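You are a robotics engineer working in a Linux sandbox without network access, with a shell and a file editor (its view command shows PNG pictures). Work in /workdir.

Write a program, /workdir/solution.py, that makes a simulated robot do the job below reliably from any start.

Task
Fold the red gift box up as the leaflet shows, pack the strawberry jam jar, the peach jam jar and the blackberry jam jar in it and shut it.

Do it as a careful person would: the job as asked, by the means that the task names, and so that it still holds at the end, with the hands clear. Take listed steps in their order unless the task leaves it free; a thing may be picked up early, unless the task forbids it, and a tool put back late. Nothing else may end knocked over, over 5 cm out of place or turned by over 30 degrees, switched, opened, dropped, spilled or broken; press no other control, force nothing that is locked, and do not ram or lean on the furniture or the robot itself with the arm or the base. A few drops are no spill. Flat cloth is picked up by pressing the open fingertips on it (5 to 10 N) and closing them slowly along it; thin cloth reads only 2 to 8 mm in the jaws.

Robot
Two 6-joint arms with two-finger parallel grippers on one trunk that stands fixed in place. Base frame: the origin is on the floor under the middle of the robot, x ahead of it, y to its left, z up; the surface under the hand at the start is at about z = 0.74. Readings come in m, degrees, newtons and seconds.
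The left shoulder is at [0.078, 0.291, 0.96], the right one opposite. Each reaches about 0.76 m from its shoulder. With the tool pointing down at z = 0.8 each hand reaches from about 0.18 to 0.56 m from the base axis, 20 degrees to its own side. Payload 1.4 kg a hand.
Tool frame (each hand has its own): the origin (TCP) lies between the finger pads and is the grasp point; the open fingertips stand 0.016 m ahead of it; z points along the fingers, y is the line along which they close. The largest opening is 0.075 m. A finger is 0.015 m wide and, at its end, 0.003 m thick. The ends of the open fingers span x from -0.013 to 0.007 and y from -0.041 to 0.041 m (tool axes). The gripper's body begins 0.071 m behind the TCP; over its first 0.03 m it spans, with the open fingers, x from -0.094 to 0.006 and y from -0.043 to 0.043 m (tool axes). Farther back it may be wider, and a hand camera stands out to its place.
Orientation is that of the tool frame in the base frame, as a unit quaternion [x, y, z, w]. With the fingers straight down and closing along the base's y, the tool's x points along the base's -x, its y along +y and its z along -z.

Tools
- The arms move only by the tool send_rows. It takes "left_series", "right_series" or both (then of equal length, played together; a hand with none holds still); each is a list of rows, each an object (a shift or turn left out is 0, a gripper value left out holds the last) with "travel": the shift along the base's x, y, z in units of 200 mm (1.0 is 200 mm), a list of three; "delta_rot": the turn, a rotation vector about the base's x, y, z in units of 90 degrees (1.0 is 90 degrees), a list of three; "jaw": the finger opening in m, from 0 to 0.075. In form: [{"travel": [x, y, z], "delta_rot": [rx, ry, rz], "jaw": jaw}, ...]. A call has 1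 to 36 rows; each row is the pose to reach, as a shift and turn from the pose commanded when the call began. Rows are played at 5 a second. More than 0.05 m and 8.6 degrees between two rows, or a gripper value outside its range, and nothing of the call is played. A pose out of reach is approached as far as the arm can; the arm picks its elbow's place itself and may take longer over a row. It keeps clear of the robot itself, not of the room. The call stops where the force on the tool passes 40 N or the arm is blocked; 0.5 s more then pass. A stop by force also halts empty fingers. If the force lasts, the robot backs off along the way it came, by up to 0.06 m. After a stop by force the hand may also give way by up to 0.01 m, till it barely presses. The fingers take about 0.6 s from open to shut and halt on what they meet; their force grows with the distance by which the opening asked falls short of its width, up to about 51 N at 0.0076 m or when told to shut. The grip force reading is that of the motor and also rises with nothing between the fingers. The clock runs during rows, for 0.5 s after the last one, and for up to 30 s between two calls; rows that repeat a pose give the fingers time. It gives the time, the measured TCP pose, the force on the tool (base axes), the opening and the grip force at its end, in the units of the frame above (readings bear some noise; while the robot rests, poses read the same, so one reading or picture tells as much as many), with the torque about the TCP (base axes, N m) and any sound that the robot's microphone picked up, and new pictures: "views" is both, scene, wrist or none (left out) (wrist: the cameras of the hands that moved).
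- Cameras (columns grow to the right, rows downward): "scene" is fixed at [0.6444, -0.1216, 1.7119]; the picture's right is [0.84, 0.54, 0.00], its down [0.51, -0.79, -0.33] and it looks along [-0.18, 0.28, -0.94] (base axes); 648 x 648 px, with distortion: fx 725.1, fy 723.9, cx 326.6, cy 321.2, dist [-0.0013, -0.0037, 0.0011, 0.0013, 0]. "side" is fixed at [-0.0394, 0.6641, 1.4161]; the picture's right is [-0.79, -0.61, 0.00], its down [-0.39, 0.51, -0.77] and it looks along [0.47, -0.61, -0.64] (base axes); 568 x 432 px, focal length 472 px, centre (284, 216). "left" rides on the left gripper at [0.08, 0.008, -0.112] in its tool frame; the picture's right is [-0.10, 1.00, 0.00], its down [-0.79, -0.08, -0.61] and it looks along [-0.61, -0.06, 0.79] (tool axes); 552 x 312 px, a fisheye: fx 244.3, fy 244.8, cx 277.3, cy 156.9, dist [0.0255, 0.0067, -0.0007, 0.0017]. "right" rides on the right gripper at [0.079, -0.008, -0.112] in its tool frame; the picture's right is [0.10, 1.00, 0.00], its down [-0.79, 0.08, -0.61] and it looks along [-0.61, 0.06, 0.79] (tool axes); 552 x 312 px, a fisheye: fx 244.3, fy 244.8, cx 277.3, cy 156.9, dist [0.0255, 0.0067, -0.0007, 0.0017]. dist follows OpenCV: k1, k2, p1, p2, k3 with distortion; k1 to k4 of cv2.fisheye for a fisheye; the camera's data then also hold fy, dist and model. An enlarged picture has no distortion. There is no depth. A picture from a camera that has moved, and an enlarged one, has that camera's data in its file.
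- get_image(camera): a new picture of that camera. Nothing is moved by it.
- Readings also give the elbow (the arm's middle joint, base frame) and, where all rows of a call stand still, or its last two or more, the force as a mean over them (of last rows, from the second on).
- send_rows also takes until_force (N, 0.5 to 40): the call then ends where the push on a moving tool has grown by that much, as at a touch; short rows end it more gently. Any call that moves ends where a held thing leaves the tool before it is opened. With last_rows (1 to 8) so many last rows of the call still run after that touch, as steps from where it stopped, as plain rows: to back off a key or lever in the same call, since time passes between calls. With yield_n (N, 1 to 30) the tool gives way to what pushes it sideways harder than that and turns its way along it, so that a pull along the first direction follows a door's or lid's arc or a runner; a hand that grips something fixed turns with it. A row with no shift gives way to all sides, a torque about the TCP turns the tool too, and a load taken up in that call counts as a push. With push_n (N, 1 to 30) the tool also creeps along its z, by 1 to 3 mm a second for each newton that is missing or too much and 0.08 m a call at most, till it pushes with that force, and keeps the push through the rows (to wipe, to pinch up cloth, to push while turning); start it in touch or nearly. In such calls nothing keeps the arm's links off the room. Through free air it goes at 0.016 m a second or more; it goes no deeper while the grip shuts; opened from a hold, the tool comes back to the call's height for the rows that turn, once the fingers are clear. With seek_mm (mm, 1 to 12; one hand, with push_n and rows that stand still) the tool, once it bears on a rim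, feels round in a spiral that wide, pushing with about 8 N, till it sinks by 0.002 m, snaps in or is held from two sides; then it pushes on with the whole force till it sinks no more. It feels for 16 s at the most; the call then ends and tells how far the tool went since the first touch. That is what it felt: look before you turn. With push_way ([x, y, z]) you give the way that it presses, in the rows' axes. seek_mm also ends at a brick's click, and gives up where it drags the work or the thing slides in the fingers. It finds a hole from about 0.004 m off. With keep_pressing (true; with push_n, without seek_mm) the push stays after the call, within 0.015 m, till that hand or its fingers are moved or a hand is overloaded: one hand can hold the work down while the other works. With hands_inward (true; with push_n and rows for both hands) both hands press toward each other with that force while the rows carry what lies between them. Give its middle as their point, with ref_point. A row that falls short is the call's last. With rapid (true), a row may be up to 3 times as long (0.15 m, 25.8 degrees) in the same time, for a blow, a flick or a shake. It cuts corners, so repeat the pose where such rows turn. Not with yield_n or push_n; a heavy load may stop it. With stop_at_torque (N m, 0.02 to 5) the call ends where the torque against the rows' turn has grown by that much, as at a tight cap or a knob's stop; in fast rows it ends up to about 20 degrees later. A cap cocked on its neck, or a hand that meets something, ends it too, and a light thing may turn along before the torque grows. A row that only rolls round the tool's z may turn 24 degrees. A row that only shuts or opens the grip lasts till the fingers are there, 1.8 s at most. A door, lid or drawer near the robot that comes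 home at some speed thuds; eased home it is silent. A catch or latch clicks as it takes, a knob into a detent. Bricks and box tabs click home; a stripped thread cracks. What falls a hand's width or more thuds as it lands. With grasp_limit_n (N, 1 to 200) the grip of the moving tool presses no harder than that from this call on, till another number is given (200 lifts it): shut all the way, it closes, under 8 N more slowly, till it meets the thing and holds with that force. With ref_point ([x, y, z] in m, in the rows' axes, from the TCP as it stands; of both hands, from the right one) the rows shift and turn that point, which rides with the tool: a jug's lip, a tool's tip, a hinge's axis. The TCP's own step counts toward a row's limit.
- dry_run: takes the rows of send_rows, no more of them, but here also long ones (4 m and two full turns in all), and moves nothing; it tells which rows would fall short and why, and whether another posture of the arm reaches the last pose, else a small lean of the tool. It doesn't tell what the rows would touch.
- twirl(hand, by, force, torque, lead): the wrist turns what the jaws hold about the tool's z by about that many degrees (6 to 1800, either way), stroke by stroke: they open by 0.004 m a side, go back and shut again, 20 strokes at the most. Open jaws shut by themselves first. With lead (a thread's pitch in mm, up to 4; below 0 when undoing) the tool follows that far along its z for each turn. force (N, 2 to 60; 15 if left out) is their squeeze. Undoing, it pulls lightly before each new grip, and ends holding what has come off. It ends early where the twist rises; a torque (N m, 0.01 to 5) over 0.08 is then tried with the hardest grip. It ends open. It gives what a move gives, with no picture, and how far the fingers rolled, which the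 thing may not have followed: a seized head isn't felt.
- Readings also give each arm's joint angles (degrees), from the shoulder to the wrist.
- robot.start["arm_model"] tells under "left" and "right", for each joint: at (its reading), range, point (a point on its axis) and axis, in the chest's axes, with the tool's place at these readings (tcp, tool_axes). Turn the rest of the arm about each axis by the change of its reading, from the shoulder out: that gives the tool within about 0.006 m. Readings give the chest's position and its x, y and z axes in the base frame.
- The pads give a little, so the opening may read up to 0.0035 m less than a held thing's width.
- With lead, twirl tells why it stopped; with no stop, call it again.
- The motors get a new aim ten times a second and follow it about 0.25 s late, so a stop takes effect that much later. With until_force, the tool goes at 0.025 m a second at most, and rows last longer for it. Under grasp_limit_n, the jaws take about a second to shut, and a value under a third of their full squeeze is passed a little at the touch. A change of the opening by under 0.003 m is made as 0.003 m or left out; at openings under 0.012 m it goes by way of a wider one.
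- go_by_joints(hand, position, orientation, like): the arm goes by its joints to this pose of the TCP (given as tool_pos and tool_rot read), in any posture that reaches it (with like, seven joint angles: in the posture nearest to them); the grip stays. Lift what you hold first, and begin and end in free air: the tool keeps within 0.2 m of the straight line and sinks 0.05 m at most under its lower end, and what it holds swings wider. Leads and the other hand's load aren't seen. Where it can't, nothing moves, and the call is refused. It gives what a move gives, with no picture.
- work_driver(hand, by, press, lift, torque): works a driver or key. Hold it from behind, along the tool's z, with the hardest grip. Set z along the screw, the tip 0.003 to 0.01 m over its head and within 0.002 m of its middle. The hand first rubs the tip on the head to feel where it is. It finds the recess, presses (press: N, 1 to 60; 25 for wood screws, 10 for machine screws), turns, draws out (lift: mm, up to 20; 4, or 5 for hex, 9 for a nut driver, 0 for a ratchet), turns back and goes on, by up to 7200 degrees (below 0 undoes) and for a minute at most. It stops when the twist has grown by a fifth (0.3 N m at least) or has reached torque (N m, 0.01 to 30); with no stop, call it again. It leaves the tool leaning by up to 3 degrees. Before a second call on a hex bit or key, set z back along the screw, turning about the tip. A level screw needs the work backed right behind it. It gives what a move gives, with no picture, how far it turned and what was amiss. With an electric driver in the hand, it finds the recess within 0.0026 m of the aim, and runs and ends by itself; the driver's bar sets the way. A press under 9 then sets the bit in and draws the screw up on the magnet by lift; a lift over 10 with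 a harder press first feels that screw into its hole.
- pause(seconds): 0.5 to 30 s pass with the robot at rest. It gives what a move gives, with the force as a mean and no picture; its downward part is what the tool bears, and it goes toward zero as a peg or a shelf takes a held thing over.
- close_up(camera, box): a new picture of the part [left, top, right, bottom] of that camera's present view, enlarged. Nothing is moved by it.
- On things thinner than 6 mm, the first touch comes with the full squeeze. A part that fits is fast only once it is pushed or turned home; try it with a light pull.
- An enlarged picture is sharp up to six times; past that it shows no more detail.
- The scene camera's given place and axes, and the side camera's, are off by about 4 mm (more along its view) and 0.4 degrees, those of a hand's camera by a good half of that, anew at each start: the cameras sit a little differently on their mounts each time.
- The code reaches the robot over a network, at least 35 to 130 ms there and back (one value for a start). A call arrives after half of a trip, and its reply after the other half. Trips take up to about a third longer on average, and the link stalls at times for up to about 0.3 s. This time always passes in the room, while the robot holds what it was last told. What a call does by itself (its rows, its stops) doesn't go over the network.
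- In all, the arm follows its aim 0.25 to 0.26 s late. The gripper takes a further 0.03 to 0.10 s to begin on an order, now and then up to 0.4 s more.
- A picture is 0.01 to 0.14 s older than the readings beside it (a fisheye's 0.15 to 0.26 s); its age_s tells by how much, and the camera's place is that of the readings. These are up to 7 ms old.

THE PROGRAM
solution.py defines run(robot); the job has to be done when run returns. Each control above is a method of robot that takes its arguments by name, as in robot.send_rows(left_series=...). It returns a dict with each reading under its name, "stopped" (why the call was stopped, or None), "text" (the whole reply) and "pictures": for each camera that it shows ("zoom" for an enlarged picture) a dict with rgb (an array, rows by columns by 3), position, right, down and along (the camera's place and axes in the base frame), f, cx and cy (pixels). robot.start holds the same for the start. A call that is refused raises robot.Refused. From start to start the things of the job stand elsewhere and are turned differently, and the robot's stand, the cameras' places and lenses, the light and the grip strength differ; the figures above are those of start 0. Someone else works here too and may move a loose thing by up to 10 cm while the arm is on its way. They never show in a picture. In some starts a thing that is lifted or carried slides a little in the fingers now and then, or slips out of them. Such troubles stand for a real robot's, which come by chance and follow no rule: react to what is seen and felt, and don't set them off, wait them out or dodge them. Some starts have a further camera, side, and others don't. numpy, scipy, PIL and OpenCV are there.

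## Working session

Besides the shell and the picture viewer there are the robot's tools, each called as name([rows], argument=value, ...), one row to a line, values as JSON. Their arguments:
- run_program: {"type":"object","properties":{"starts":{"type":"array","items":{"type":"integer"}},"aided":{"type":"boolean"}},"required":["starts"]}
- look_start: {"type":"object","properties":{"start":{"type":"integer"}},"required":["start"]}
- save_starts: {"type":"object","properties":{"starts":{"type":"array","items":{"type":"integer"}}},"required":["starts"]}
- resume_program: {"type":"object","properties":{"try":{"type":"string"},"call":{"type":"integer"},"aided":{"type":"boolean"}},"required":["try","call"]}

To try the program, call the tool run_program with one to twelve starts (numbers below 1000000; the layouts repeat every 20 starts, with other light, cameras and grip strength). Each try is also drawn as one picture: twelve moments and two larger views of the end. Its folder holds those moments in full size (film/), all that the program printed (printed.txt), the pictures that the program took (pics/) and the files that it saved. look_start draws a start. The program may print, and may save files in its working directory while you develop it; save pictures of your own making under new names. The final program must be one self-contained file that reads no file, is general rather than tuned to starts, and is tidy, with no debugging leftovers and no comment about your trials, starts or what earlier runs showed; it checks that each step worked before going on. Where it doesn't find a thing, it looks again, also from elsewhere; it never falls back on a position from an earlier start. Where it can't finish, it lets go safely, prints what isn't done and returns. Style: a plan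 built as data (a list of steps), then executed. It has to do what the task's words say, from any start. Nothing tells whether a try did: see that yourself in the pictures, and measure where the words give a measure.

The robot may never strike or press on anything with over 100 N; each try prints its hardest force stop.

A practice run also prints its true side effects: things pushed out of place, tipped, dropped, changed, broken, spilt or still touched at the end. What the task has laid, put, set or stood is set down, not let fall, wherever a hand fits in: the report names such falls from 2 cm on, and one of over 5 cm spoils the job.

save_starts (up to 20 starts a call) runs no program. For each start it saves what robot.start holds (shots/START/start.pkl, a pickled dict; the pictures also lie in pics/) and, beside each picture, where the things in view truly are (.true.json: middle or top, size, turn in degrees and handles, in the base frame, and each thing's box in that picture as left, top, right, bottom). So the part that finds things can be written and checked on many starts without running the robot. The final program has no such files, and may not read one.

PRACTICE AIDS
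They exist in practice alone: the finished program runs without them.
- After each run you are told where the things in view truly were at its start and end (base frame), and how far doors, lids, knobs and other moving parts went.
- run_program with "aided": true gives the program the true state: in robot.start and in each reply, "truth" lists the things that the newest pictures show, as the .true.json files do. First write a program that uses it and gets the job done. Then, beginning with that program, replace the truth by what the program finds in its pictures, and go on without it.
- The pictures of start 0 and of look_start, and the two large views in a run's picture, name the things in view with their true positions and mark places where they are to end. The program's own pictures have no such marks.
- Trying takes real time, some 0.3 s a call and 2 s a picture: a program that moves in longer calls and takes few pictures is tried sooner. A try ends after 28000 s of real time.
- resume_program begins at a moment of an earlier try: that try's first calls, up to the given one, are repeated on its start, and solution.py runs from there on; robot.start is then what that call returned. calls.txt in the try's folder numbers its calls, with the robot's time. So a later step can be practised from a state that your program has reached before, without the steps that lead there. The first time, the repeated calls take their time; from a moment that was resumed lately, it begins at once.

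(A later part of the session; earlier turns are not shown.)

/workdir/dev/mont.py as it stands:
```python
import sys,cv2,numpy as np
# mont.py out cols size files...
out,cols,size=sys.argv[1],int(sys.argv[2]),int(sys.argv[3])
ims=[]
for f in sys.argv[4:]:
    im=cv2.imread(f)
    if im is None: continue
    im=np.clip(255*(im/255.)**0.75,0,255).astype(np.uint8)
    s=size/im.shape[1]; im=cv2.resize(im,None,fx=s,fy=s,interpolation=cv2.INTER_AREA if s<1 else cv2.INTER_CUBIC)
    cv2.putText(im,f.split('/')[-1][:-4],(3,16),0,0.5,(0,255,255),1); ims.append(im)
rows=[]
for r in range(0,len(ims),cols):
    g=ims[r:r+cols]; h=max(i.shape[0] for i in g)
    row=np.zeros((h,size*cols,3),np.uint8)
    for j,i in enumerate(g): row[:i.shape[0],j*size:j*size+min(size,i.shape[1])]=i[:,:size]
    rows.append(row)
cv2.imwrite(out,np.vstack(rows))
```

View /tmp/a.png

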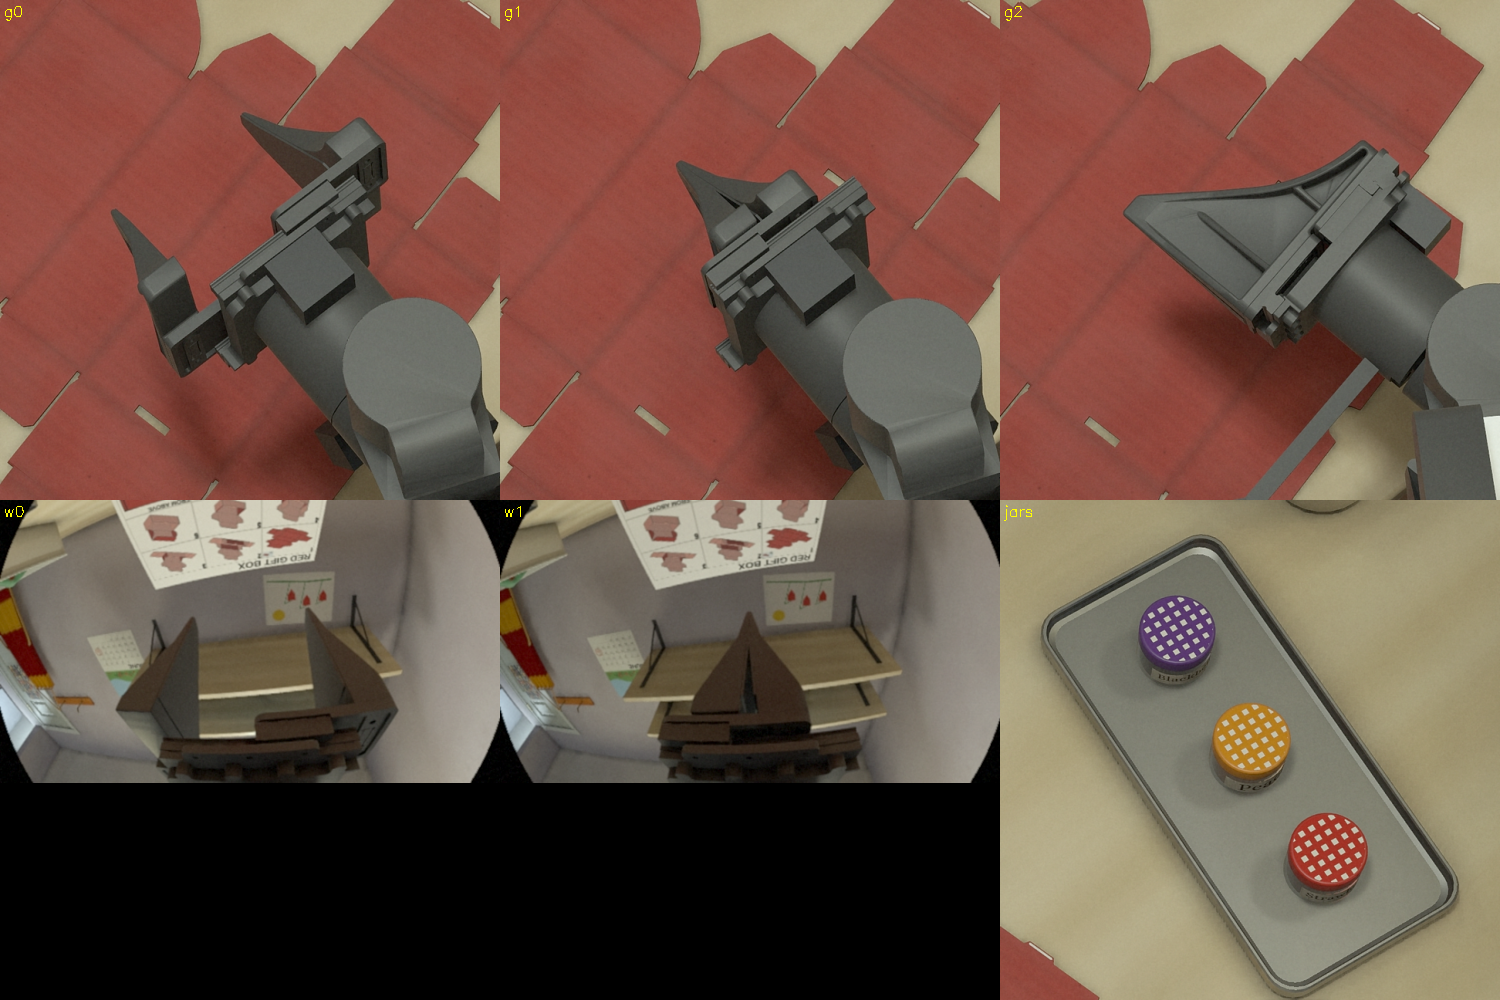

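View /workdir/dev/ortho.png

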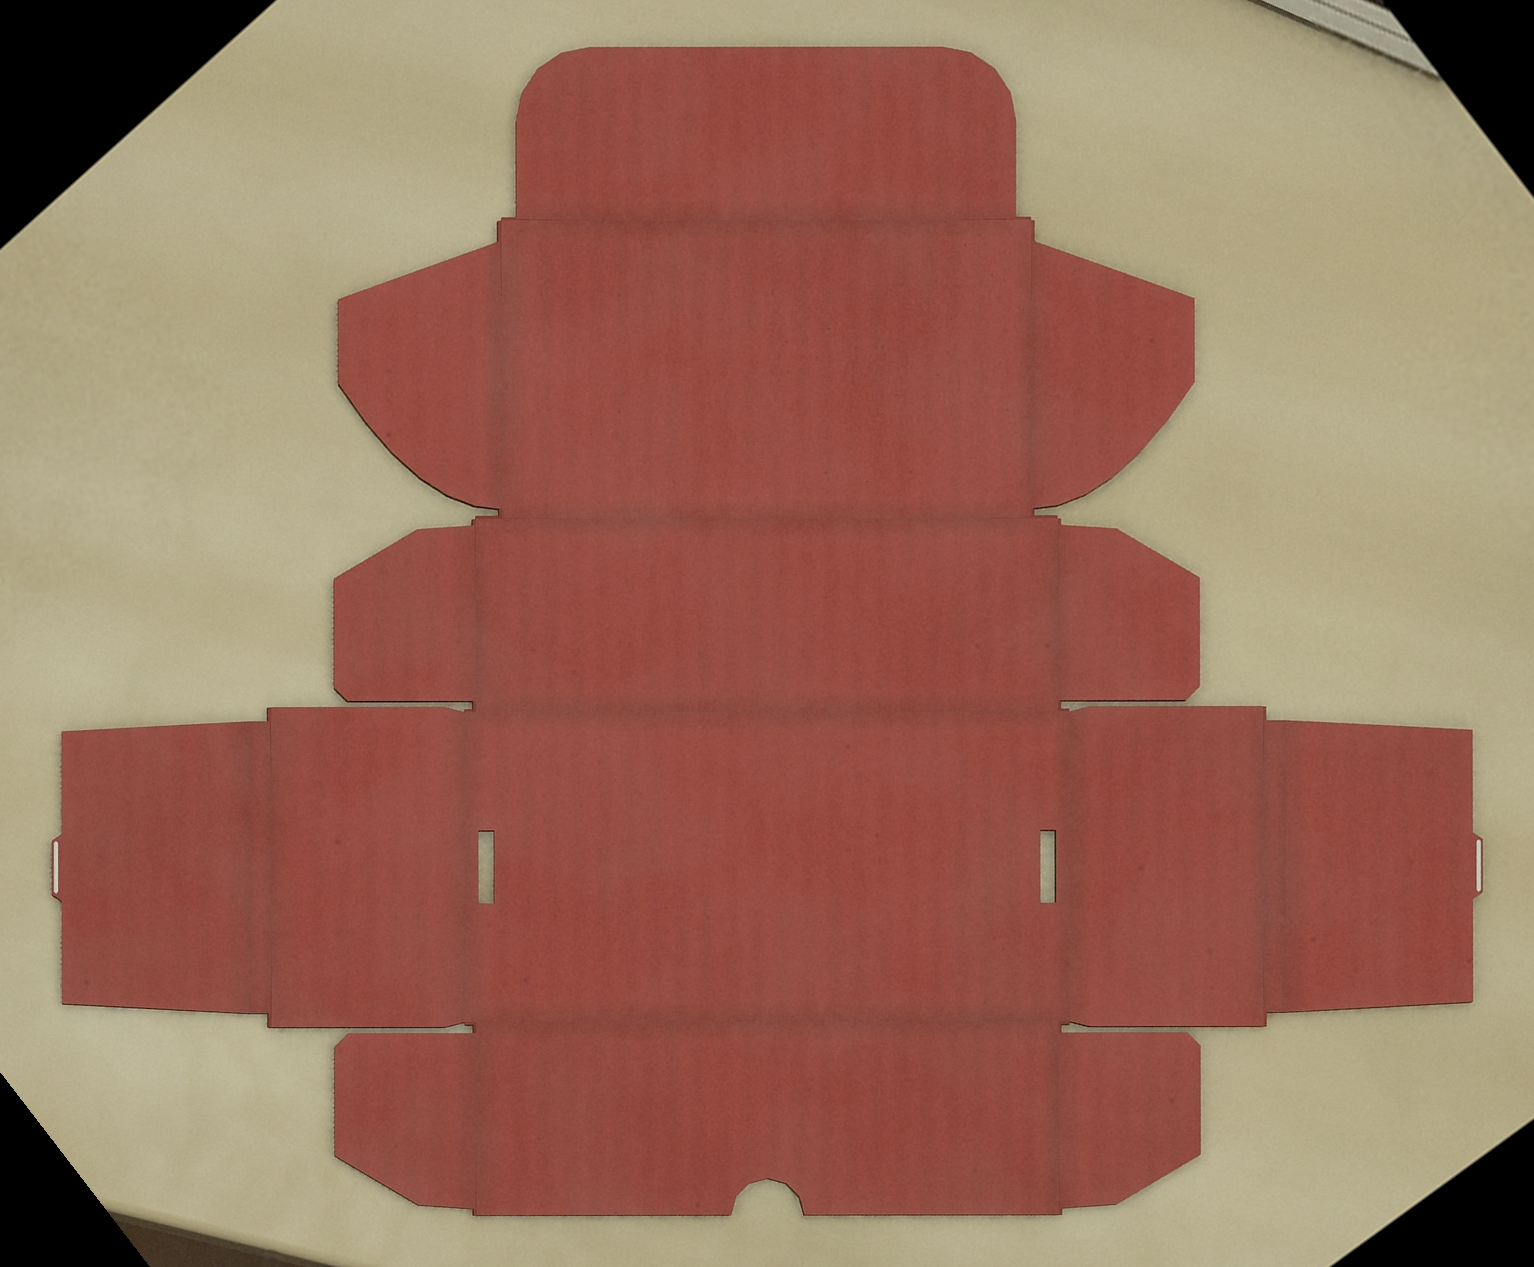

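```bash
cd /workdir
cat > dev/lib.py <<'E'
import numpy as np, cv2, pickle
from scipy.spatial.transform import Rotation as Rot
from scipy.optimize import least_squares
np.set_printoptions(precision=4,suppress=True,linewidth=200)
TABLE=0.74
def unit(v):
    v=np.asarray(v,float); return v/np.linalg.norm(v)
def rot(axis,deg):
    a=np.radians(deg); x,y,z=axis
    K=np.array([[0,-z,y],[z,0,-x],[-y,x,0.]])
    return np.eye(3)+np.sin(a)*K+(1-np.cos(a))*K@K
def pose(R=np.eye(3),p=(0,0,0)):
    T=np.eye(4); T[:3,:3]=R; T[:3,3]=p; return T
def apply(T,X):
    return np.asarray(X,float)@T[:3,:3].T+T[:3,3]
inv=np.linalg.inv
def rvec(R): return Rot.from_matrix(R).as_rotvec()
def rmat(v): return Rot.from_rotvec(v).as_matrix()
class Chain:
    def __init__(s,start,side):
        m=start['arm_model'][side]; k=[0,1,3,4,5,6]
        C=np.array(start['chest axes']).T; c=np.array(start['chest position'])
        s.q0=np.array(m['at'])[k]; s.lim=np.array(m['range'])[k]
        s.pt=np.array(m['point'])[k]@C.T+c; s.ax=np.array([unit(C@a) for a in np.array(m['axis'])[k]])
        s.T0=pose(Rot.from_matrix(C@np.array(m['tool_axes']).T).as_matrix(),C@m['tcp']+c)
    def fk(s,q,full=False):
        R=np.eye(3); p=np.zeros(3); P=[];A=[]
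        for pt,ax,d in zip(s.pt,s.ax,q-s.q0):
            P.append(R@pt+p); A.append(R@ax)
            Q=rot(ax,d); p=p+R@(pt-Q@pt); R=R@Q
        T=pose(R,p)@s.T0
        return (T,np.array(P),np.array(A)) if full else T
    def jac(s,q):
        T,P,A=s.fk(q,True)
        return T,np.vstack([np.cross(A,T[:3,3]-P).T,A.T])
    def ik(s,G,q=None,n=40):
        q=np.array(s.q0 if q is None else q,float)
        W=np.array([1,1,1,.2,.2,.2])
        for _ in range(n):
            T,J=s.jac(q); e=np.r_[G[:3,3]-T[:3,3],rvec(G[:3,:3]@T[:3,:3].T)]*W
            if np.linalg.norm(e)<2e-5: break
            J=J*W[:,None]; d=np.degrees(np.linalg.solve(J.T@J+1e-5*np.eye(6),J.T@e))
            q=np.clip(q+d*min(1,25/max(abs(d))),s.lim[:,0],s.lim[:,1])
        return q,np.linalg.norm(e)
def tool(z,x):
    z=unit(z); x=unit(np.asarray(x,float)-z*(z@x)); return np.c_[x,np.cross(z,x),z]
def readT(r,side): return pose(Rot.from_quat(r[side+'_tool_rot']).as_matrix(),r[side+'_tool_pos'])
def readq(r,side): return np.array(r[side+'_joint angles'])[[0,1,3,4,5,6]]
def camT(p): return pose(Rot.from_matrix(np.c_[p['right'],p['down'],p['along']]).as_matrix(),p['position'])
def project(p,X,T=None):
    T=camT(p) if T is None else T
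    d=(np.atleast_2d(X)-T[:3,3])@T[:3,:3]; k=p.get('dist')
    if p.get('model')=='fisheye':
        r=np.hypot(d[:,0],d[:,1])+1e-12; t=np.arctan2(r,d[:,2]); t2=t*t
        xy=d[:,:2]*(t*(1+t2*(k[0]+t2*(k[1]+t2*(k[2]+t2*k[3]))))/r)[:,None]
    else:
        xy=d[:,:2]/np.maximum(d[:,2:],1e-3)
        if k is not None:
            x,y=xy.T; r2=np.minimum(x*x+y*y,2); g=1+r2*(k[0]+r2*k[1])
            xy=np.c_[x*g+2*k[2]*x*y+k[3]*(r2+2*x*x),y*g+k[2]*(r2+2*y*y)+2*k[3]*x*y]
    return xy*[p['f'],p.get('fy',p['f'])]+[p['cx'],p['cy']]
HALF=np.array([(0,245.2),(52.4,245.2),(61.3,243.6),(68.3,238.8),(73,231.8),(74.6,223),(74.6,194.6),(80,194.4),(80,187.2),(127.9,170.2),(127.9,145.2),(120,134.5),(112,125.5),(103.5,117.8),(95.5,112.2),(87,108.6),(80,107.2),(80,104.7),(87.6,104.6),(87.8,102.2),(104.6,101.1),(129.4,86.5),(129.4,53.9),(125.4,49.8),(88,49.8),(88,47),(90.7,46.8),(96,47.8),(149.3,47.8),(149.3,43.7),(155.7,43.7),(211,40.7),(211,10),(214,8.2),(214,-8.2),(211,-10),(211,-40.7),(155.7,-43.7),(149.3,-43.7),(149.3,-47.8),(96,-47.8),(90.7,-46.8),(88,-47),(88,-49.8),(125.4,-49.8),(129.4,-53.9),(129.4,-86.5),(104.6,-101.1),(87.8,-102.2),(87.6,-104.2),(11,-104.2),(9.3,-99),(5.4,-95),(0,-93.4)])/1000
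OUT=np.vstack([HALF,(HALF*[-1,1])[-2:0:-1]])
def boxT(truth):
    b=[t for t in truth if t['name']=='red gift box'][0]
    return pose(rot((0,0,1),b['yaw']),[b['centre'][0],b['centre'][1],TABLE])
def angles(truth):
    return {t['name'][13:]:t['now'] for t in truth if 'now' in t}
def between(A,B,t):
    return pose(rmat(t*rvec(B[:3,:3]@A[:3,:3].T))@A[:3,:3],A[:3,3]+t*(B[:3,3]-A[:3,3]))
def steps(A,B,v=0.03,w=7):
    n=int(np.ceil(max(np.linalg.norm(B[:3,3]-A[:3,3])/v,np.degrees(np.linalg.norm(rvec(B[:3,:3]@A[:3,:3].T)))/w,1e-6)))
    return [between(A,B,(i+1)/n) for i in range(n)]
def row(C,T,jaw=None):
    r={'travel':list((T[:3,3]-C[:3,3])/0.2),'delta_rot':list(rvec(T[:3,:3]@C[:3,:3].T)/(np.pi/2))}
    if jaw is not None: r['jaw']=float(jaw)
    return r
def strip(r): return {k:v for k,v in r.items() if k!='pictures'}
E
cat > dev/e1.py <<'E'
def run(robot):
    rng=np.random.default_rng(1)
    B=boxT(robot.start['truth']); log=[]
    ch={h:Chain(robot.start,h) for h in ('left','right')}
    C={h:readT(robot.start,h) for h in ch}
    def go(h,G,v=0.04,jaw=0.0,extra=0):
        P=steps(C[h],G,v)+[G]*extra
        for i in range(0,len(P),36):
            r=robot.send_rows(**{h+'_series':[row(C[h],T,jaw) for T in P[i:i+36]]})
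            C[h]=P[i:i+36][-1]
            if r['stopped']: print(r['text'])
        return r
    park={'left':pose(tool((0,0,-1),(-1,0,0)),(0.3,0.5,0.95)),'right':pose(tool((0,0,-1),(-1,0,0)),(0.3,-0.3,0.95))}
    for h in ch: go(h,park[h])
    for h in ch:
        q=ch[h].ik(C[h])[0]
        k=0
        while k<36:
            p=apply(B,[rng.uniform(-0.16,0.16),rng.uniform(-0.1,0.1),rng.uniform(0.06,0.16)])
            d=unit((p-ch[h].pt[0])*[1,1,0]); az=rng.uniform(-60,60); tilt=rng.uniform(0,50)
            R=rot(np.cross(rot((0,0,1),az)@d,(0,0,1)),tilt)@tool((0,0,-1),-(rot((0,0,1),rng.uniform(-90,90))@d))
            G=pose(R,p); qq=q; ok=True
            for T in steps(C[h],G,0.06,15):
                qq,e=ch[h].ik(T,qq)
                if e>1e-3 or np.min(np.r_[qq-ch[h].lim[:,0],ch[h].lim[:,1]-qq])<8 or qq[2]<20: ok=False;break
            if not ok or apply(G,[0.08,0,-0.112])[2]<0.84: continue
            q=qq;k+=1
            r=go(h,G); log.append((h,'move',C[h].copy(),strip(r),None))
            r=robot.pause(seconds=0.5); log.append((h,'pause',C[h].copy(),strip(r),None))
            r=robot.get_image(camera=h); log.append((h,'pic',C[h].copy(),strip(r),r['pictures'][h]))
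            if k%6==0:
                for ax in range(3):
                    for st in [3,3,3,-3,-3,-3,-3,-3,-3,3,3,3]:
                        G=C[h].copy(); G[ax,3]+=st/1000
                        r=go(h,G); log.append((h,'step',C[h].copy(),strip(r),None))
        go(h,pose(C[h][:3,:3],C[h][:3,3]+[0,0,0.05])); go(h,park[h])
    print(r['text']); print(log[2][3])
    pickle.dump((strip(robot.start),log),open('log.pkl','wb'))
E
cat dev/lib.py dev/e1.py > solution.py
```

```text
(no output)
```

run_program(starts=[10], aided=true)

```text
start 10: the program ran to its end; ended at 627 s after 654 calls; force stops 0; side effects: none; picture: runs/004_start10/film.png
truly, at the start (base frame, m): red gift box middle [0.349, 0.135, 0.741], turned -94.0 degrees; strawberry jam jar middle [0.284, -0.252, 0.761], turned -77.0 degrees; red gift box inside top [0.353, 0.135, 0.743], turned -94.0 degrees; peach jam jar middle [0.357, -0.235, 0.761], turned -77.0 degrees; blackberry jam jar middle [0.43, -0.218, 0.761], turned -77.0 degrees; tasting jar tray middle [0.357, -0.235, 0.746], turned -77.0 degrees; red gift box front wall middle [0.274, 0.14, 0.741], turned to 0.0 degrees (shut 90.0, open 0.0); red gift box right front ear middle [0.268, 0.033, 0.741], turned to -0.0 degrees (shut 90.0, open 0.0); red gift box right outer wall middle [0.341, 0.015, 0.741], turned to -0.0 degrees (shut 90.0, open 0.0); red gift box right inner wall middle [0.336, -0.049, 0.741], turned to -0.0 degrees (shut 90.0, open 0.0); red gift box back wall middle [0.425, 0.13, 0.741], turned to -0.0 degrees (shut 90.0, open 0.0); red gift box right wall top middle [0.338, -0.017, 0.741], turned to -0.0 degrees (shut 90.0, open 0.0); red gift box right back ear middle [0.415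, 0.022, 0.741], turned to 0.0 degrees (shut 90.0, open 0.0); red gift box left front ear middle [0.283, 0.247, 0.741], turned to -0.0 degrees (shut 90.0, open 0.0); red gift box left outer wall middle [0.358, 0.255, 0.741], turned to -0.0 degrees (shut 90.0, open 0.0); red gift box left back ear middle [0.43, 0.237, 0.741], turned to 0.0 degrees (shut 90.0, open 0.0)
truly, at the end (base frame, m): red gift box middle [0.349, 0.135, 0.741], turned -94.0 degrees; strawberry jam jar middle [0.284, -0.252, 0.761], turned -77.0 degrees; red gift box inside top [0.353, 0.135, 0.743], turned -94.0 degrees; peach jam jar middle [0.357, -0.235, 0.761], turned -77.0 degrees; blackberry jam jar middle [0.43, -0.218, 0.761], turned -77.0 degrees; red gift box left inner wall middle [0.362, 0.318, 0.741], turned to -0.0 degrees (shut 90.0, open 0.0); red gift box left wall top middle [0.36, 0.287, 0.741], turned to -0.0 degrees (shut 90.0, open 0.0); red gift box left outer wall middle [0.358, 0.255, 0.741], turned to -0.0 degrees (shut 90.0, open 0.0); red gift box left front ear middle [0.283, 0.247, 0.741], turned to -0.0 degrees (shut 90.0, open 0.0); red gift box left back ear middle [0.43, 0.237, 0.741], turned to 0.0 degrees (shut 90.0, open 0.0); tasting jar tray middle [0.357, -0.235, 0.746], turned -77.0 degrees; red gift box right inner wall middle [0.336, -0.049, 0.741], turned to -0.0 degrees (shut 90.0, open 0.0); red gift box left lid wing middle [0.505, 0.225, 0.741], turned to 0.0 degrees (shut 90.0, open 0.0); red gift box right wall top middle [0.338, -0.017, 0.741], turned to -0.0 degrees (shut 90.0, open 0.0); red gift box right front ear middle [0.268, 0.033, 0.741], turned to -0.0 degrees (shut 90.0, open 0.0); red gift box front wall middle [0.274, 0.14,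 0.741], turned to 0.0 degrees (shut 90.0, open 0.0)
truly, parts that move: red gift box front wall turns from 90 (shut) to 0 (open) degrees: 0 at the start, 0 to 0 on the way, 0 at the end; red gift box right front ear turns from 90 (shut) to 0 (open) degrees: -0 at the start, -0 to -0 on the way, -0 at the end; red gift box right outer wall turns from 90 (shut) to 0 (open) degrees: -0 at the start, -0 to -0 on the way, -0 at the end; red gift box right inner wall turns from 90 (shut) to 0 (open) degrees: -0 at the start, -0 to -0 on the way, -0 at the end; red gift box back wall turns from 90 (shut) to 0 (open) degrees: -0 at the start, -0 to -0 on the way, -0 at the end; red gift box right wall top turns from 90 (shut) to 0 (open) degrees: -0 at the start, -0 to -0 on the way, -0 at the end; red gift box right back ear turns from 90 (shut) to 0 (open) degrees: 0 at the start, 0 to 0 on the way, 0 at the end; red gift box left front ear turns from 90 (shut) to 0 (open) degrees: -0 at the start, -0 to -0 on the way, -0 at the end
7, -0.235, 0.761], 'size': [0.042, 0.042, 0.035], 'yaw': -77.0, 'tilt': 0, 'foot_top_z': [0.744, 0.779]}, {'name': 'blackberry jam jar', 'centre': [0.43, -0.218, 0.761], 'size': [0.042, 0.042, 0.035], 'yaw': -77.0, 'tilt': 0, 'foot_top_z': [0.744, 0.779]}, {'name': 'red gift box back wall', 'centre': [0.425, 0.13, 0.741], 'moves': 'turns', 'axis': [-0.07, -1.0, 0.0], 'pivot': [0.396, 0.132, 0.741], 'now': -0.0, 'shut_open': [90.0, 0.0]}, {'name': 'red gift box lid', 'centre': [0.498, 0.124, 0.741], 'moves': 'turns', 'axis': [-0.07, -1.0, 0.0], 'pivot': [0.453, 0.128, 0.741], 'now': -0.0, 'shut_open': [90.0, 0.0]}, {'name': 'red gift box right back ear', 'centre': [0.415, 0.022, 0.741], 'handles': [[0.411, 0.008, 0.741]], 'moves': 'turns', 'axis':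 [-1.0, 0.07, 0.0], 'pivot': [0.419, 0.042, 0.741], 'now': 0.0, 'shut_open': [90.0, 0.0]}, {'name': 'red gift box left back ear', 'centre': [0.43, 0.237, 0.741], 'handles': [[0.428, 0.252, 0.741]], 'moves': 'turns', 'axis': [1.0, -0.07, 0.0], 'pivot': [0.431, 0.217, 0.741], 'now': 0.0, 'shut_open': [90.0, 0.0]}, {'name': 'red gift box right lid wing', 'centre': [0.491, 0.024, 0.741], 'handles': [[0.498, 0.004, 0.741]], 'moves': 'turns', 'axis': [-1.0, 0.07, 0.0], 'pivot': [0.491, 0.045, 0.741], 'now': 0.0, 'shut_open': [90.0, 0.0]}, {'name': 'red gift box left lid wing', 'centre': [0.505, 0.225, 0.741], 'handles': [[0.515, 0.244, 0.741]], 'moves': 'turns', 'axis': [1.0, -0.07, 0.0], 'pivot': [0.502, 0.204, 0.741], 'now': 0.0, 'shut_open': [90.0, 0.0]}, {'name': 'red gift box tuck flap', 'centre': [0.568, 0.119, 0.741], 'handles': [[0.586, 0.118, 0.741]], 'moves': 'turns', 'axis': [-0.07, -1.0, 0.0], 'pivot': [0.543, 0.121, 0.741], 'now': -0.0, 'shut_open': [90.0, 0.0]}, {'name': 'red gift box right outer wall', 'centre': [0.341, 0.015, 0.741], 'moves': 'turns', 'axis': [-1.0, 0.07, 0.0], 'pivot': [0.343, 0.044, 0.741], 'now': -0.0, 'shut_open': [90.0, 0.0]}, {'name': 'red gift box left outer wall', 'centre': [0.358, 0.255, 0.741], 'moves': 'turns', 'axis': [1.0, -0.07, 0.0], 'pivot': [0.355, 0.225, 0.741], 'now': -0.0, 'shut_open': [90.0, 0.0]}, {'name': 'red gift box front wall', 'centre': [0.274, 0.14, 0.741], 'moves': 'turns', 'axis': [0.07, 1.0, 0.0], 'pivot': [0.303, 0.138, 0.741], 'now': 0.0, 'shut_open': [90.0, 0.0]}, {'name': 'red gift box right wall top', 'centre': [0.338, -0.017, 0.741], 'moves': 'turns', 'axis': [-1.0, 0.07, 0.0], 'pivot': [0.339, -0.014, 0.741], 'now': -0.0, 'shut_open': [90.0, 0.0]}]}
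```

```bash
cd /workdir; cat > /tmp/an.py <<'E'
import sys; sys.path.insert(0,'/workdir/dev')
from lib import *
np.set_printoptions(precision=1,suppress=True,linewidth=200)
start,log=pickle.load(open('/workdir/runs/004_start10/log.pkl','rb'))
print(log[0][3]['text'][:700]); print(list(log[2][3]))
ch={h:Chain(start,h) for h in ('left','right')}
n=0
for h,kind,C,r,p in log:
    if kind=='pic': continue
    T=readT(r,h); q=readq(r,h); qc,e=ch[h].ik(C,q); qr,e=ch[h].ik(T,q)
    if h=='left' and n<50 and (kind!='pause' or n<6):
        n+=1
        print(kind,'dp',(T[:3,3]-C[:3,3])*1e3,'dq',qr-qc,'fk',(ch[h].fk(q)[:3,3]-T[:3,3])*1e3,'F',r[h+'_wrist_force'],r[h+'_torque'])
E
python3 /tmp/an.py
```

```text
clock: 6.6
left_tool_pos: [0.4363, 0.1311, 0.8177]
left_tool_rot: [0.332, 0.935, 0.09, 0.086]
left_wrist_force: [-4.1, 2.0, 0.1]
left_torque: [0.03, 0.03, -0.06]
left_finger_gap: 0.0
left_grasp_force: 38.8
left_joint angles: [30.0, 40.4, 0.0, 87.8, 43.8, 101.9, -10.0]
left_elbow: [0.225, 0.2049, 1.1609]
right_tool_pos: [0.3026, -0.2985, 0.9489]
right_tool_rot: [0.002, 1.0, 0.003, -0.007]
right_wrist_force: [3.6, 1.5, 1.1]
right_torque: [0.0, 0.03, -0.03]
right_finger_gap: 0.0
right_grasp_force: 33.0
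right_joint angles: [0.1, 4.4, 0.0, 107.2, 69.2, 89.7, 0.3]
right_elbow: [0.0999, -0.3002, 1.2232]
left joints allow a turn about the tool's z of: [110.0, -130.0]
chest position: [-0.0001, -0.000
['stopped', 'text', 'taken', 'truth']
move dp [-2.3  6.2  3.3] dq [-1.  -1.4  1.4 -0.  -1.5 -1.4] fk [ 0.1 -0.4  0. ] F [-4.1, 2.0, 0.1] [0.03, 0.03, -0.06]
pause dp [-0.5  5.3  4.2] dq [-0.8 -1.2  1.  -0.  -1.  -1.4] fk [ 0.3 -0.4  0.4] F [-4.6, 3.3, -0.2] [0.0, 0.06, -0.05]
move dp [  3.7   9.7 -10.4] dq [-0.5  1.7 -1.2  2.   2.6 -1.3] fk [ 0.1 -0.4  0.1] F [3.9, -1.6, -1.0] [0.1, -0.01, -0.05]
pause dp [ 3.7  4.  -6.9] dq [-0.5  1.5 -1.   0.8  0.7 -1. ] fk [ 0.3 -0.1 -0.1] F [4.7, -1.6, -1.1] [0.06, -0.01, -0.04]
move dp [-7.6 -6.5  1.2] dq [ 0.2 -1.5  1.9 -0.9 -2.2  1.2] fk [-0.1  0.  -0.2] F [-4.9, 1.2, -0.1] [-0.09, -0.01, 0.06]
pause dp [-3.9 -1.7  1.2] dq [ 0.2 -1.1  1.4 -0.8 -0.5  0.6] fk [ 0.  -0.5  0.3] F [-5.0, 0.9, 0.0] [-0.07, -0.01, 0.03]
move dp [-2.1  0.7 -1.9] dq [ 0.5  0.8 -0.9  1.1  1.  -2.4] fk [-0.1 -0.1  0.1] F [1.5, -1.1, 0.4] [0.04, 0.01, -0.04]
move dp [ 8.4 -5.5  8.7] dq [-0.4 -1.5  1.  -2.9 -0.9  0.5] fk [ 0.  -0.4  0.2] F [-3.8, 2.0, -0.8] [0.02, 0.01, 0.02]
move dp [-6.3  2.1 -3.1] dq [-1.1  0.3 -0.2  1.9 -2.4  0.4] fk [-0.1 -0.3 -0. ] F [0.7, 0.6, 0.8] [-0.06, 0.03, 0.04]
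step dp [-3.7  2.4 -1.8] dq [-0.4 -0.3  0.4  0.7 -0.8  0.4] fk [-0.2  0.2 -0.1] F [-0.1, -0.6, -0.1] [0.0, 0.08, 0.04]
step dp [-5.2  2.6 -1.6] dq [-0.2 -0.8  0.8  0.6 -0.8  0.2] fk [ 0.1 -0.1 -0.1] F [-1.5, 1.4, 0.5] [-0.01, 0.09, 0.05]
step dp [-7.2  3.6 -3.7] dq [ 0.1 -0.7  1.1  0.7 -0.4  0.3] fk [-0.4 -0.2 -0.2] F [-3.5, 1.0, -0.5] [0.05, 0.07, 0.05]
step dp [-3.9  3.3 -3.5] dq [-0.4 -0.2  0.7  0.2 -0.6 -0.1] fk [-0.4 -0.1 -0.3] F [-1.1, 1.2, -0.2] [-0.01, 0.01, 0.01]
step dp [-1.6  2.5 -3.6] dq [-0.7  0.3  0.4 -0.2 -0.8 -0.6] fk [-0.1 -0.2  0.2] F [1.8, -0.1, -0.9] [-0.05, 0.03, -0.06]
step dp [ 0.1  0.6 -2.9] dq [-0.7  0.7  0.  -0.5 -1.1 -1. ] fk [ 0.2 -0.5  0.2] F [2.1, 0.3, -1.6] [-0.03, -0.05, -0.08]
step dp [ 2.2 -1.9 -0.9] dq [-0.5  0.8 -0.3 -0.8 -0.9 -0.9] fk [-0.1 -0.3 -0.5] F [2.7, -0.9, -1.2] [0.0, 0.01, -0.06]
step dp [ 4.3 -4.4  2.2] dq [-0.4  0.6 -0.6 -1.  -0.9 -0.8] fk [ 0.  -0.5  0.5] F [3.0, -1.7, -0.2] [-0.02, -0.06, -0.07]
step dp [ 3.9 -4.2  1.8] dq [-0.5  0.6 -0.5 -1.1 -1.1 -1. ] fk [-0.  -0.8  0.1] F [3.0, -0.7, -0.7] [-0.02, -0.02, -0.03]
step dp [ 1.2 -3.8  1.7] dq [-0.   0.1 -0.2 -0.6 -0.8 -0.2] fk [-0.1 -0.4  0. ] F [0.7, -0.1, 1.5] [0.0, -0.01, 0.0]
step dp [-1.2 -3.2  1.6] dq [ 0.3 -0.5  0.2 -0.4 -0.6  0.2] fk [-0.1 -0.3  0.1] F [-1.3, -1.1, 0.8] [-0.04, 0.01, 0.02]
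step dp [-2.1 -0.2  1. ] dq [ 0.1 -0.7  0.3  0.3 -0.3  0.5] fk [ 0.1 -0.2 -0.1] F [-3.1, 0.4, -0.3] [-0.02, 0.02, 0.04]
step dp [-1.1 -1.2  0.6] dq [ 0.4 -0.2  0.   0.2  0.1  0.7] fk [ 0.3 -0.1  0.2] F [0.0, -0.8, -0.4] [-0.01, 0.0, 0.04]
step dp [ 0.3 -1.9  0.4] dq [ 0.5  0.4 -0.4  0.2  0.3  0.8] fk [-0.1 -0.5  0.2] F [1.2, -3.5, -2.0] [0.0, 0.0, 0.07]
step dp [ 1.7 -3.1  2. ] dq [ 0.5  0.4 -0.7  0.2  0.3  0.8] fk [-0.1  0.2 -0.4] F [1.6, -3.7, 0.5] [-0.06, 0.0, 0.06]
step dp [ 1.7 -0.1  2.4] dq [-0.2 -0.2 -0.3  0.2  0.1  0. ] fk [-0.2 -0.1 -0.4] F [0.3, -1.8, 0.2] [0.03, -0.01, 0.04]
step dp [1.  1.8 2.1] dq [-0.5 -0.6  0.   0.2 -0.2 -0.6] fk [-0.1  0.1 -0.1] F [-0.6, 1.5, 1.3] [0.03, 0.01, 0.0]
step dp [-1.7  2.2  0.9] dq [-0.4 -1.   0.6  0.1 -0.5 -0.9] fk [ 0.1 -0.1 -0.1] F [-0.6, 2.5, -0.6] [0.0, 0.04, -0.03]
step dp [-3.9  3.6 -2.2] dq [-0.5 -0.7  0.9  0.1 -0.7 -0.8] fk [-0.3 -0.2 -0.3] F [0.0, 2.7, 0.4] [0.01, 0.08, -0.08]
step dp [-5.9  4.9 -4.5] dq [-0.6 -0.7  1.3 -0.  -1.1 -0.9] fk [ 0.3 -0.5  0.6] F [-1.1, 3.4, -0.2] [0.0, 0.04, -0.06]
step dp [-5.3  3.7 -3.2] dq [-0.5 -0.8  1.2 -0.  -1.1 -0.9] fk [-0.4 -0.1 -0.1] F [-1.5, 3.9, -1.3] [-0.01, 0.01, -0.06]
step dp [-4.4  1.4 -3.2] dq [-0.  -0.1  0.7  0.  -0.7 -0.3] fk [-0.7 -0.1 -0.1] F [-0.6, 1.5, -2.3] [0.0, 0.03, 0.0]
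step dp [-4.  -1.2 -3.2] dq [ 0.5  0.4  0.3  0.1 -0.4  0.3] fk [-0.4  0.1 -0.4] F [-0.3, -1.0, -0.7] [-0.02, 0.03, 0.05]
step dp [-1.6 -1.3 -2.7] dq [ 0.3  0.8 -0.1  0.1 -0.3  0.6] fk [ 0.2 -0.2  0.4] F [1.2, -3.3, -0.5] [-0.01, 0.01, 0.04]
step dp [-0.6 -0.8 -3.8] dq [ 0.1  0.9  0.2 -0.6 -0.2  0.3] fk [ 0.2 -0.3  0.2] F [0.6, -2.2, -2.2] [-0.07, -0.02, 0.02]
step dp [-1.1 -0.1 -5.3] dq [ 0.   0.8  0.8 -1.2 -0.2  0.3] fk [-0.2 -0.3  0. ] F [0.0, -0.6, -1.9] [-0.03, -0.02, 0.05]
step dp [-3.9  1.8 -8.1] dq [ 0.1  0.7  1.3 -1.1 -0.2  0.3] fk [ 0.1 -0.1 -0.1] F [0.5, 0.3, -2.4] [-0.06, -0.05, 0.01]
step dp [-4.6  2.4 -5.2] dq [ 0.   0.2  0.8  0.  -0.3  0.3] fk [ 0.  -0.7  0.1] F [-1.9, -0.4, -1.3] [-0.01, 0.03, 0.04]
step dp [-4.1  2.3 -2.1] dq [ 0.1 -0.2  0.3  0.9 -0.2  0.3] fk [-0.  -0.3 -0.3] F [-0.1, -0.3, 0.3] [0.06, 0.04, 0.03]
step dp [-1.7  0.1  1.7] dq [ 0.  -0.5 -0.1  0.8 -0.3  0.2] fk [ 0.  -0.2  0.2] F [-1.2, 0.2, 1.3] [0.0, 0.04, -0.03]
step dp [ 1.1 -1.5  5.7] dq [-0.1 -0.9 -0.6  0.9 -0.3  0.2] fk [ 0.1 -0.3  0.3] F [-1.1, -1.0, 2.2] [0.01, 0.03, 0.01]
step dp [ 1.  -1.8  5.7] dq [ 0.  -0.8 -0.8  1.1 -0.2  0.2] fk [ 0.2 -0.   0. ] F [-0.5, -0.3, 2.8] [0.02, 0.04, 0.05]
step dp [ 0.3 -1.1  6.1] dq [ 0.  -1.2 -0.5  1.1 -0.2  0.2] fk [ 0.1 -0.   0.1] F [0.2, -0.8, 2.7] [0.04, 0.06, 0.03]
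step dp [ 0.5 -1.2  3. ] dq [-0.  -0.7  0.1 -0.  -0.3  0.2] fk [ 0.5 -0.4  0.5] F [-0.3, -1.8, 1.5] [-0.02, 0.01, 0.05]
step dp [ 0.5 -1.1 -0. ] dq [-0.1 -0.3  0.5 -1.  -0.3  0.2] fk [ 0.5 -0.5  0.5] F [-1.1, -0.8, -1.0] [-0.04, -0.07, 0.02]
step dp [-0.8  0.1 -3.5] dq [-0.1  0.3  0.8 -1.2 -0.3  0.2] fk [-0.1 -0.2  0. ] F [-1.9, -0.4, -2.5] [-0.07, -0.05, 0.05]
move dp [ 2.6  4.3 -4.5] dq [ 0.4 -0.8  1.2 -2.5  2.7  1.6] fk [-0.4 -0.1 -0.3] F [-0.6, -1.7, -0.3] [0.01, 0.01, 0.01]
move dp [-4.7  0.7 -7. ] dq [-0.8  0.5  1.5 -1.2 -2.   0.7] fk [-0.3  0.2 -0.4] F [-0.3, 0.3, -2.2] [-0.08, -0.06, 0.04]
move dp [ 0.5 -5.6  2. ] dq [ 0.7 -1.3  1.5 -2.  -0.6 -1.1] fk [-0.1  0.1 -0.5] F [-5.1, 0.8, -0.7] [-0.07, -0.01, -0.06]
move dp [ 0.8 -5.  -4.1] dq [-0.8  1.5 -1.1  0.1 -2.1  1.3] fk [-0.1 -0.2  0.1] F [2.6, -2.3, 0.6] [-0.06, 0.01, 0.02]
move dp [0.1 2.7 1.5] dq [-0.1  0.5 -0.7  1.2  1.1  2.1] fk [ 0.2 -0.3  0.2] F [1.7, -1.4, 0.8] [0.06, 0.03, 0.05]
```

```bash
cd /workdir; cat >> dev/lib.py <<'E'
def outline_samples(step=0.004,z=0.0012):
    P=[];D=[]
    for a,b in zip(OUT,np.roll(OUT,-1,0)):
        L=np.linalg.norm(b-a)
        if L<0.007: continue
        n=max(1,int((L-0.003)/step))
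        for t in (np.arange(n)+0.5)/n:
            X=a+(b-a)*(0.0015+t*(L-0.003))/L
            if 0.044<abs(X[1])<0.052 and 0.085<abs(X[0])<0.131: continue
            P.append([*X,z]); D.append([*(b-a)/L,0])
    return np.array(P),np.array(D)
def twist(x): return pose(rmat(x[3:6]),x[:3])
E
cat > /tmp/an2.py <<'E'
import sys; sys.path.insert(0,'/workdir/dev')
from lib import *
start,log=pickle.load(open('/workdir/runs/004_start10/log.pkl','rb'))
print(log[2][3]['taken'],log[2][3]['text'])
B=boxT(start['truth'])
P,D=outline_samples(); Pw=apply(B,P); Dw=D@B[:3,:3].T; Nw=np.cross([0,0,1],Dw)  # outward (outline is clockwise)
def fit(p):
    im=cv2.GaussianBlur(p['rgb'].astype('f4'),(0,0),0.7)
    T0=camT(p); T=T0.copy()
    for rng in [30,20,12,6,3,3]:
        u=project(p,Pw,T); t=project(p,Pw+Dw*1e-3,T)-u; t/=np.linalg.norm(t,axis=1)[:,None]; n=np.c_[-t[:,1],t[:,0]]
        n*=np.sign(np.sum(n*(project(p,Pw+Nw*1e-3,T)-u),1))[:,None]
        s=np.arange(-rng-3,rng+3.01,0.5); S=(u[:,None]+n[:,None]*s[None,:,None]).astype('f4')
        c=cv2.remap(im,S[...,0],S[...,1],cv2.INTER_LINEAR)
        red=(c[...,0]-c[...,1])/(c[...,0]+c[...,1]+10); tab=(c[...,1]-c[...,2])/(c[...,1]+c[...,2]+10)
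        a=c[:,:-12]; b=c[:,12:]; G=c[...,1]
        ok=(red[:,:-12]>0.25)&(red[:,12:]<0.2)&(tab[:,12:]>0.07)&(b[...,1]>1.6*a[...,1])
        g=(G[:,7:-5]-G[:,5:-7])/(b[...,1]+5)
        sc=np.where(ok,g*(1-0.3*abs(s[6:-6])/rng),0); k=sc.argmax(1); I=np.arange(len(k))
        good=(sc[I,k]>0.08)&(k>0)&(k<sc.shape[1]-1)&(((Pw-T[:3,3])@T[:3,2])>0.01)
        k=np.clip(k,1,sc.shape[1]-2)
        d=s[6:-6][k]+0.25*(g[I,k-1]-g[I,k+1])/np.minimum(g[I,k-1]-2*g[I,k]+g[I,k+1],-1e-6)
        good&=abs(d-s[6:-6][k])<1
        if good.sum()<30: return None
        m=(u+n*d[:,None])[good]; ng=n[good]
        f=lambda x: np.r_[np.sum((project(p,Pw[good],T0@twist(x))-m)*ng,1),x[:3]/0.02,x[3:]/0.1]
        E=inv(T0)@T
        r=least_squares(f,np.r_[E[:3,3],rvec(E[:3,:3])],loss='cauchy',f_scale=rng/6,x_scale=[.01]*3+[.05]*3); T=T0@twist(r.x)
    res=r.fun[:-6]
    return T,good.sum(),np.median(abs(res)),np.sqrt(np.diag(inv(r.jac.T@r.jac)))*0.3,m
out=[];k=0
np.set_printoptions(precision=1,suppress=True,linewidth=200)
for i,(h,kind,C,r,p) in enumerate(log):
    if kind!='pic': continue
    rr=log[i-1][3]; o=fit(p)
    if o is None: continue
    T,n,med,sd,m=o; Tr=readT(rr,h); Tt=T@inv(camT(p))@Tr
    if k%3==0: print(h,n,round(med,2),'dp',(Tt[:3,3]-Tr[:3,3])*1e3,'drot',np.degrees(rvec(Tt[:3,:3]@Tr[:3,:3].T)),'sd',sd[:3]*1e3)
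    out.append((h,C,rr,Tt,n,med,sd,inv(Tr)@camT(p)))
    if k%8==0:
        im=cv2.resize(p['rgb'][:,:,::-1],None,fx=2,fy=2)
        for u in project(p,Pw,T): cv2.circle(im,tuple((u*2+.5).astype(int)),1,(0,255,0),-1)
        cv2.imwrite(f'/tmp/f{k//8}.png',im)
    k+=1
pickle.dump(out,open('/tmp/fit10.pkl','wb')); print(len(out)); np.set_printoptions(precision=4); print(out[0][-1],out[-1][-1])
E
python3 /tmp/an2.py; python3 dev/mont.py /tmp/a.png 2 700 /tmp/f{0,1,2,4,5,6}.png
```

```text
 taken
left 56 1.03 dp [ 0. -0.  0.] drot [-0. -0. -0.] sd [2.6 4.5 1.7]
left 50 1.3 dp [0. 0. 0.] drot [ 0. -0. -0.] sd [4.4 4.7 3.5]
left 86 1.43 dp [ 0. -0.  0.] drot [-0. -0.  0.] sd [5.3 4.8 1.6]
left 32 1.78 dp [ 0. -0. -0.] drot [ 0. -0.  0.] sd [4.9 5.2 3.5]
left 34 1.18 dp [0. 0. 0.] drot [ 0. -0.  0.] sd [4.  4.  2.4]
left 38 2.01 dp [0. 0. 0.] drot [ 0. -0. -0.] sd [5.7 5.4 5.8]
right 48 2.34 dp [-0. -0. -0.] drot [-0.  0. -0.] sd [5.4 5.6 6. ]
right 41 1.35 dp [-0.  0. -0.] drot [-0.  0.  0.] sd [4.9 5.2 3. ]
right 116 1.06 dp [ 0. -0. -0.] drot [-0. -0.  0.] sd [2.4 1.4 0.9]
right 35 1.95 dp [-0. -0. -0.] drot [-0.  0.  0.] sd [5.8 5.7 6. ]
right 204 1.41 dp [-0.  0.  0.] drot [0. 0. 0.] sd [3.3 2.9 5. ]
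right 46 0.88 dp [-0. -0. -0.] drot [-0.  0.  0.] sd [5.4 5.4 6. ]
right 75 0.77 dp [-0.  0. -0.] drot [-0.  0.  0.] sd [4.9 3.9 3.8]
39
[[-0.1006 -0.7876 -0.6079  0.079 ]
 [ 0.9949 -0.0807 -0.0601  0.0082]
 [-0.0017 -0.6109  0.7917 -0.1111]
 [ 0.      0.      0.      1.    ]] [[ 0.0949 -0.786  -0.6109  0.0801]
 [ 0.9955  0.0758  0.0571 -0.0077]
 [ 0.0015 -0.6135  0.7897 -0.1123]
 [ 0.      0.      0.      1.    ]][ WARN:0@0.133] global loadsave.cpp:275 findDecoder imread_('/tmp/f5.png'): can't open/read file: check file path/integrity
[ WARN:0@0.133] global loadsave.cpp:275 findDecoder imread_('/tmp/f6.png'): can't open/read file: check file path/integrity
```

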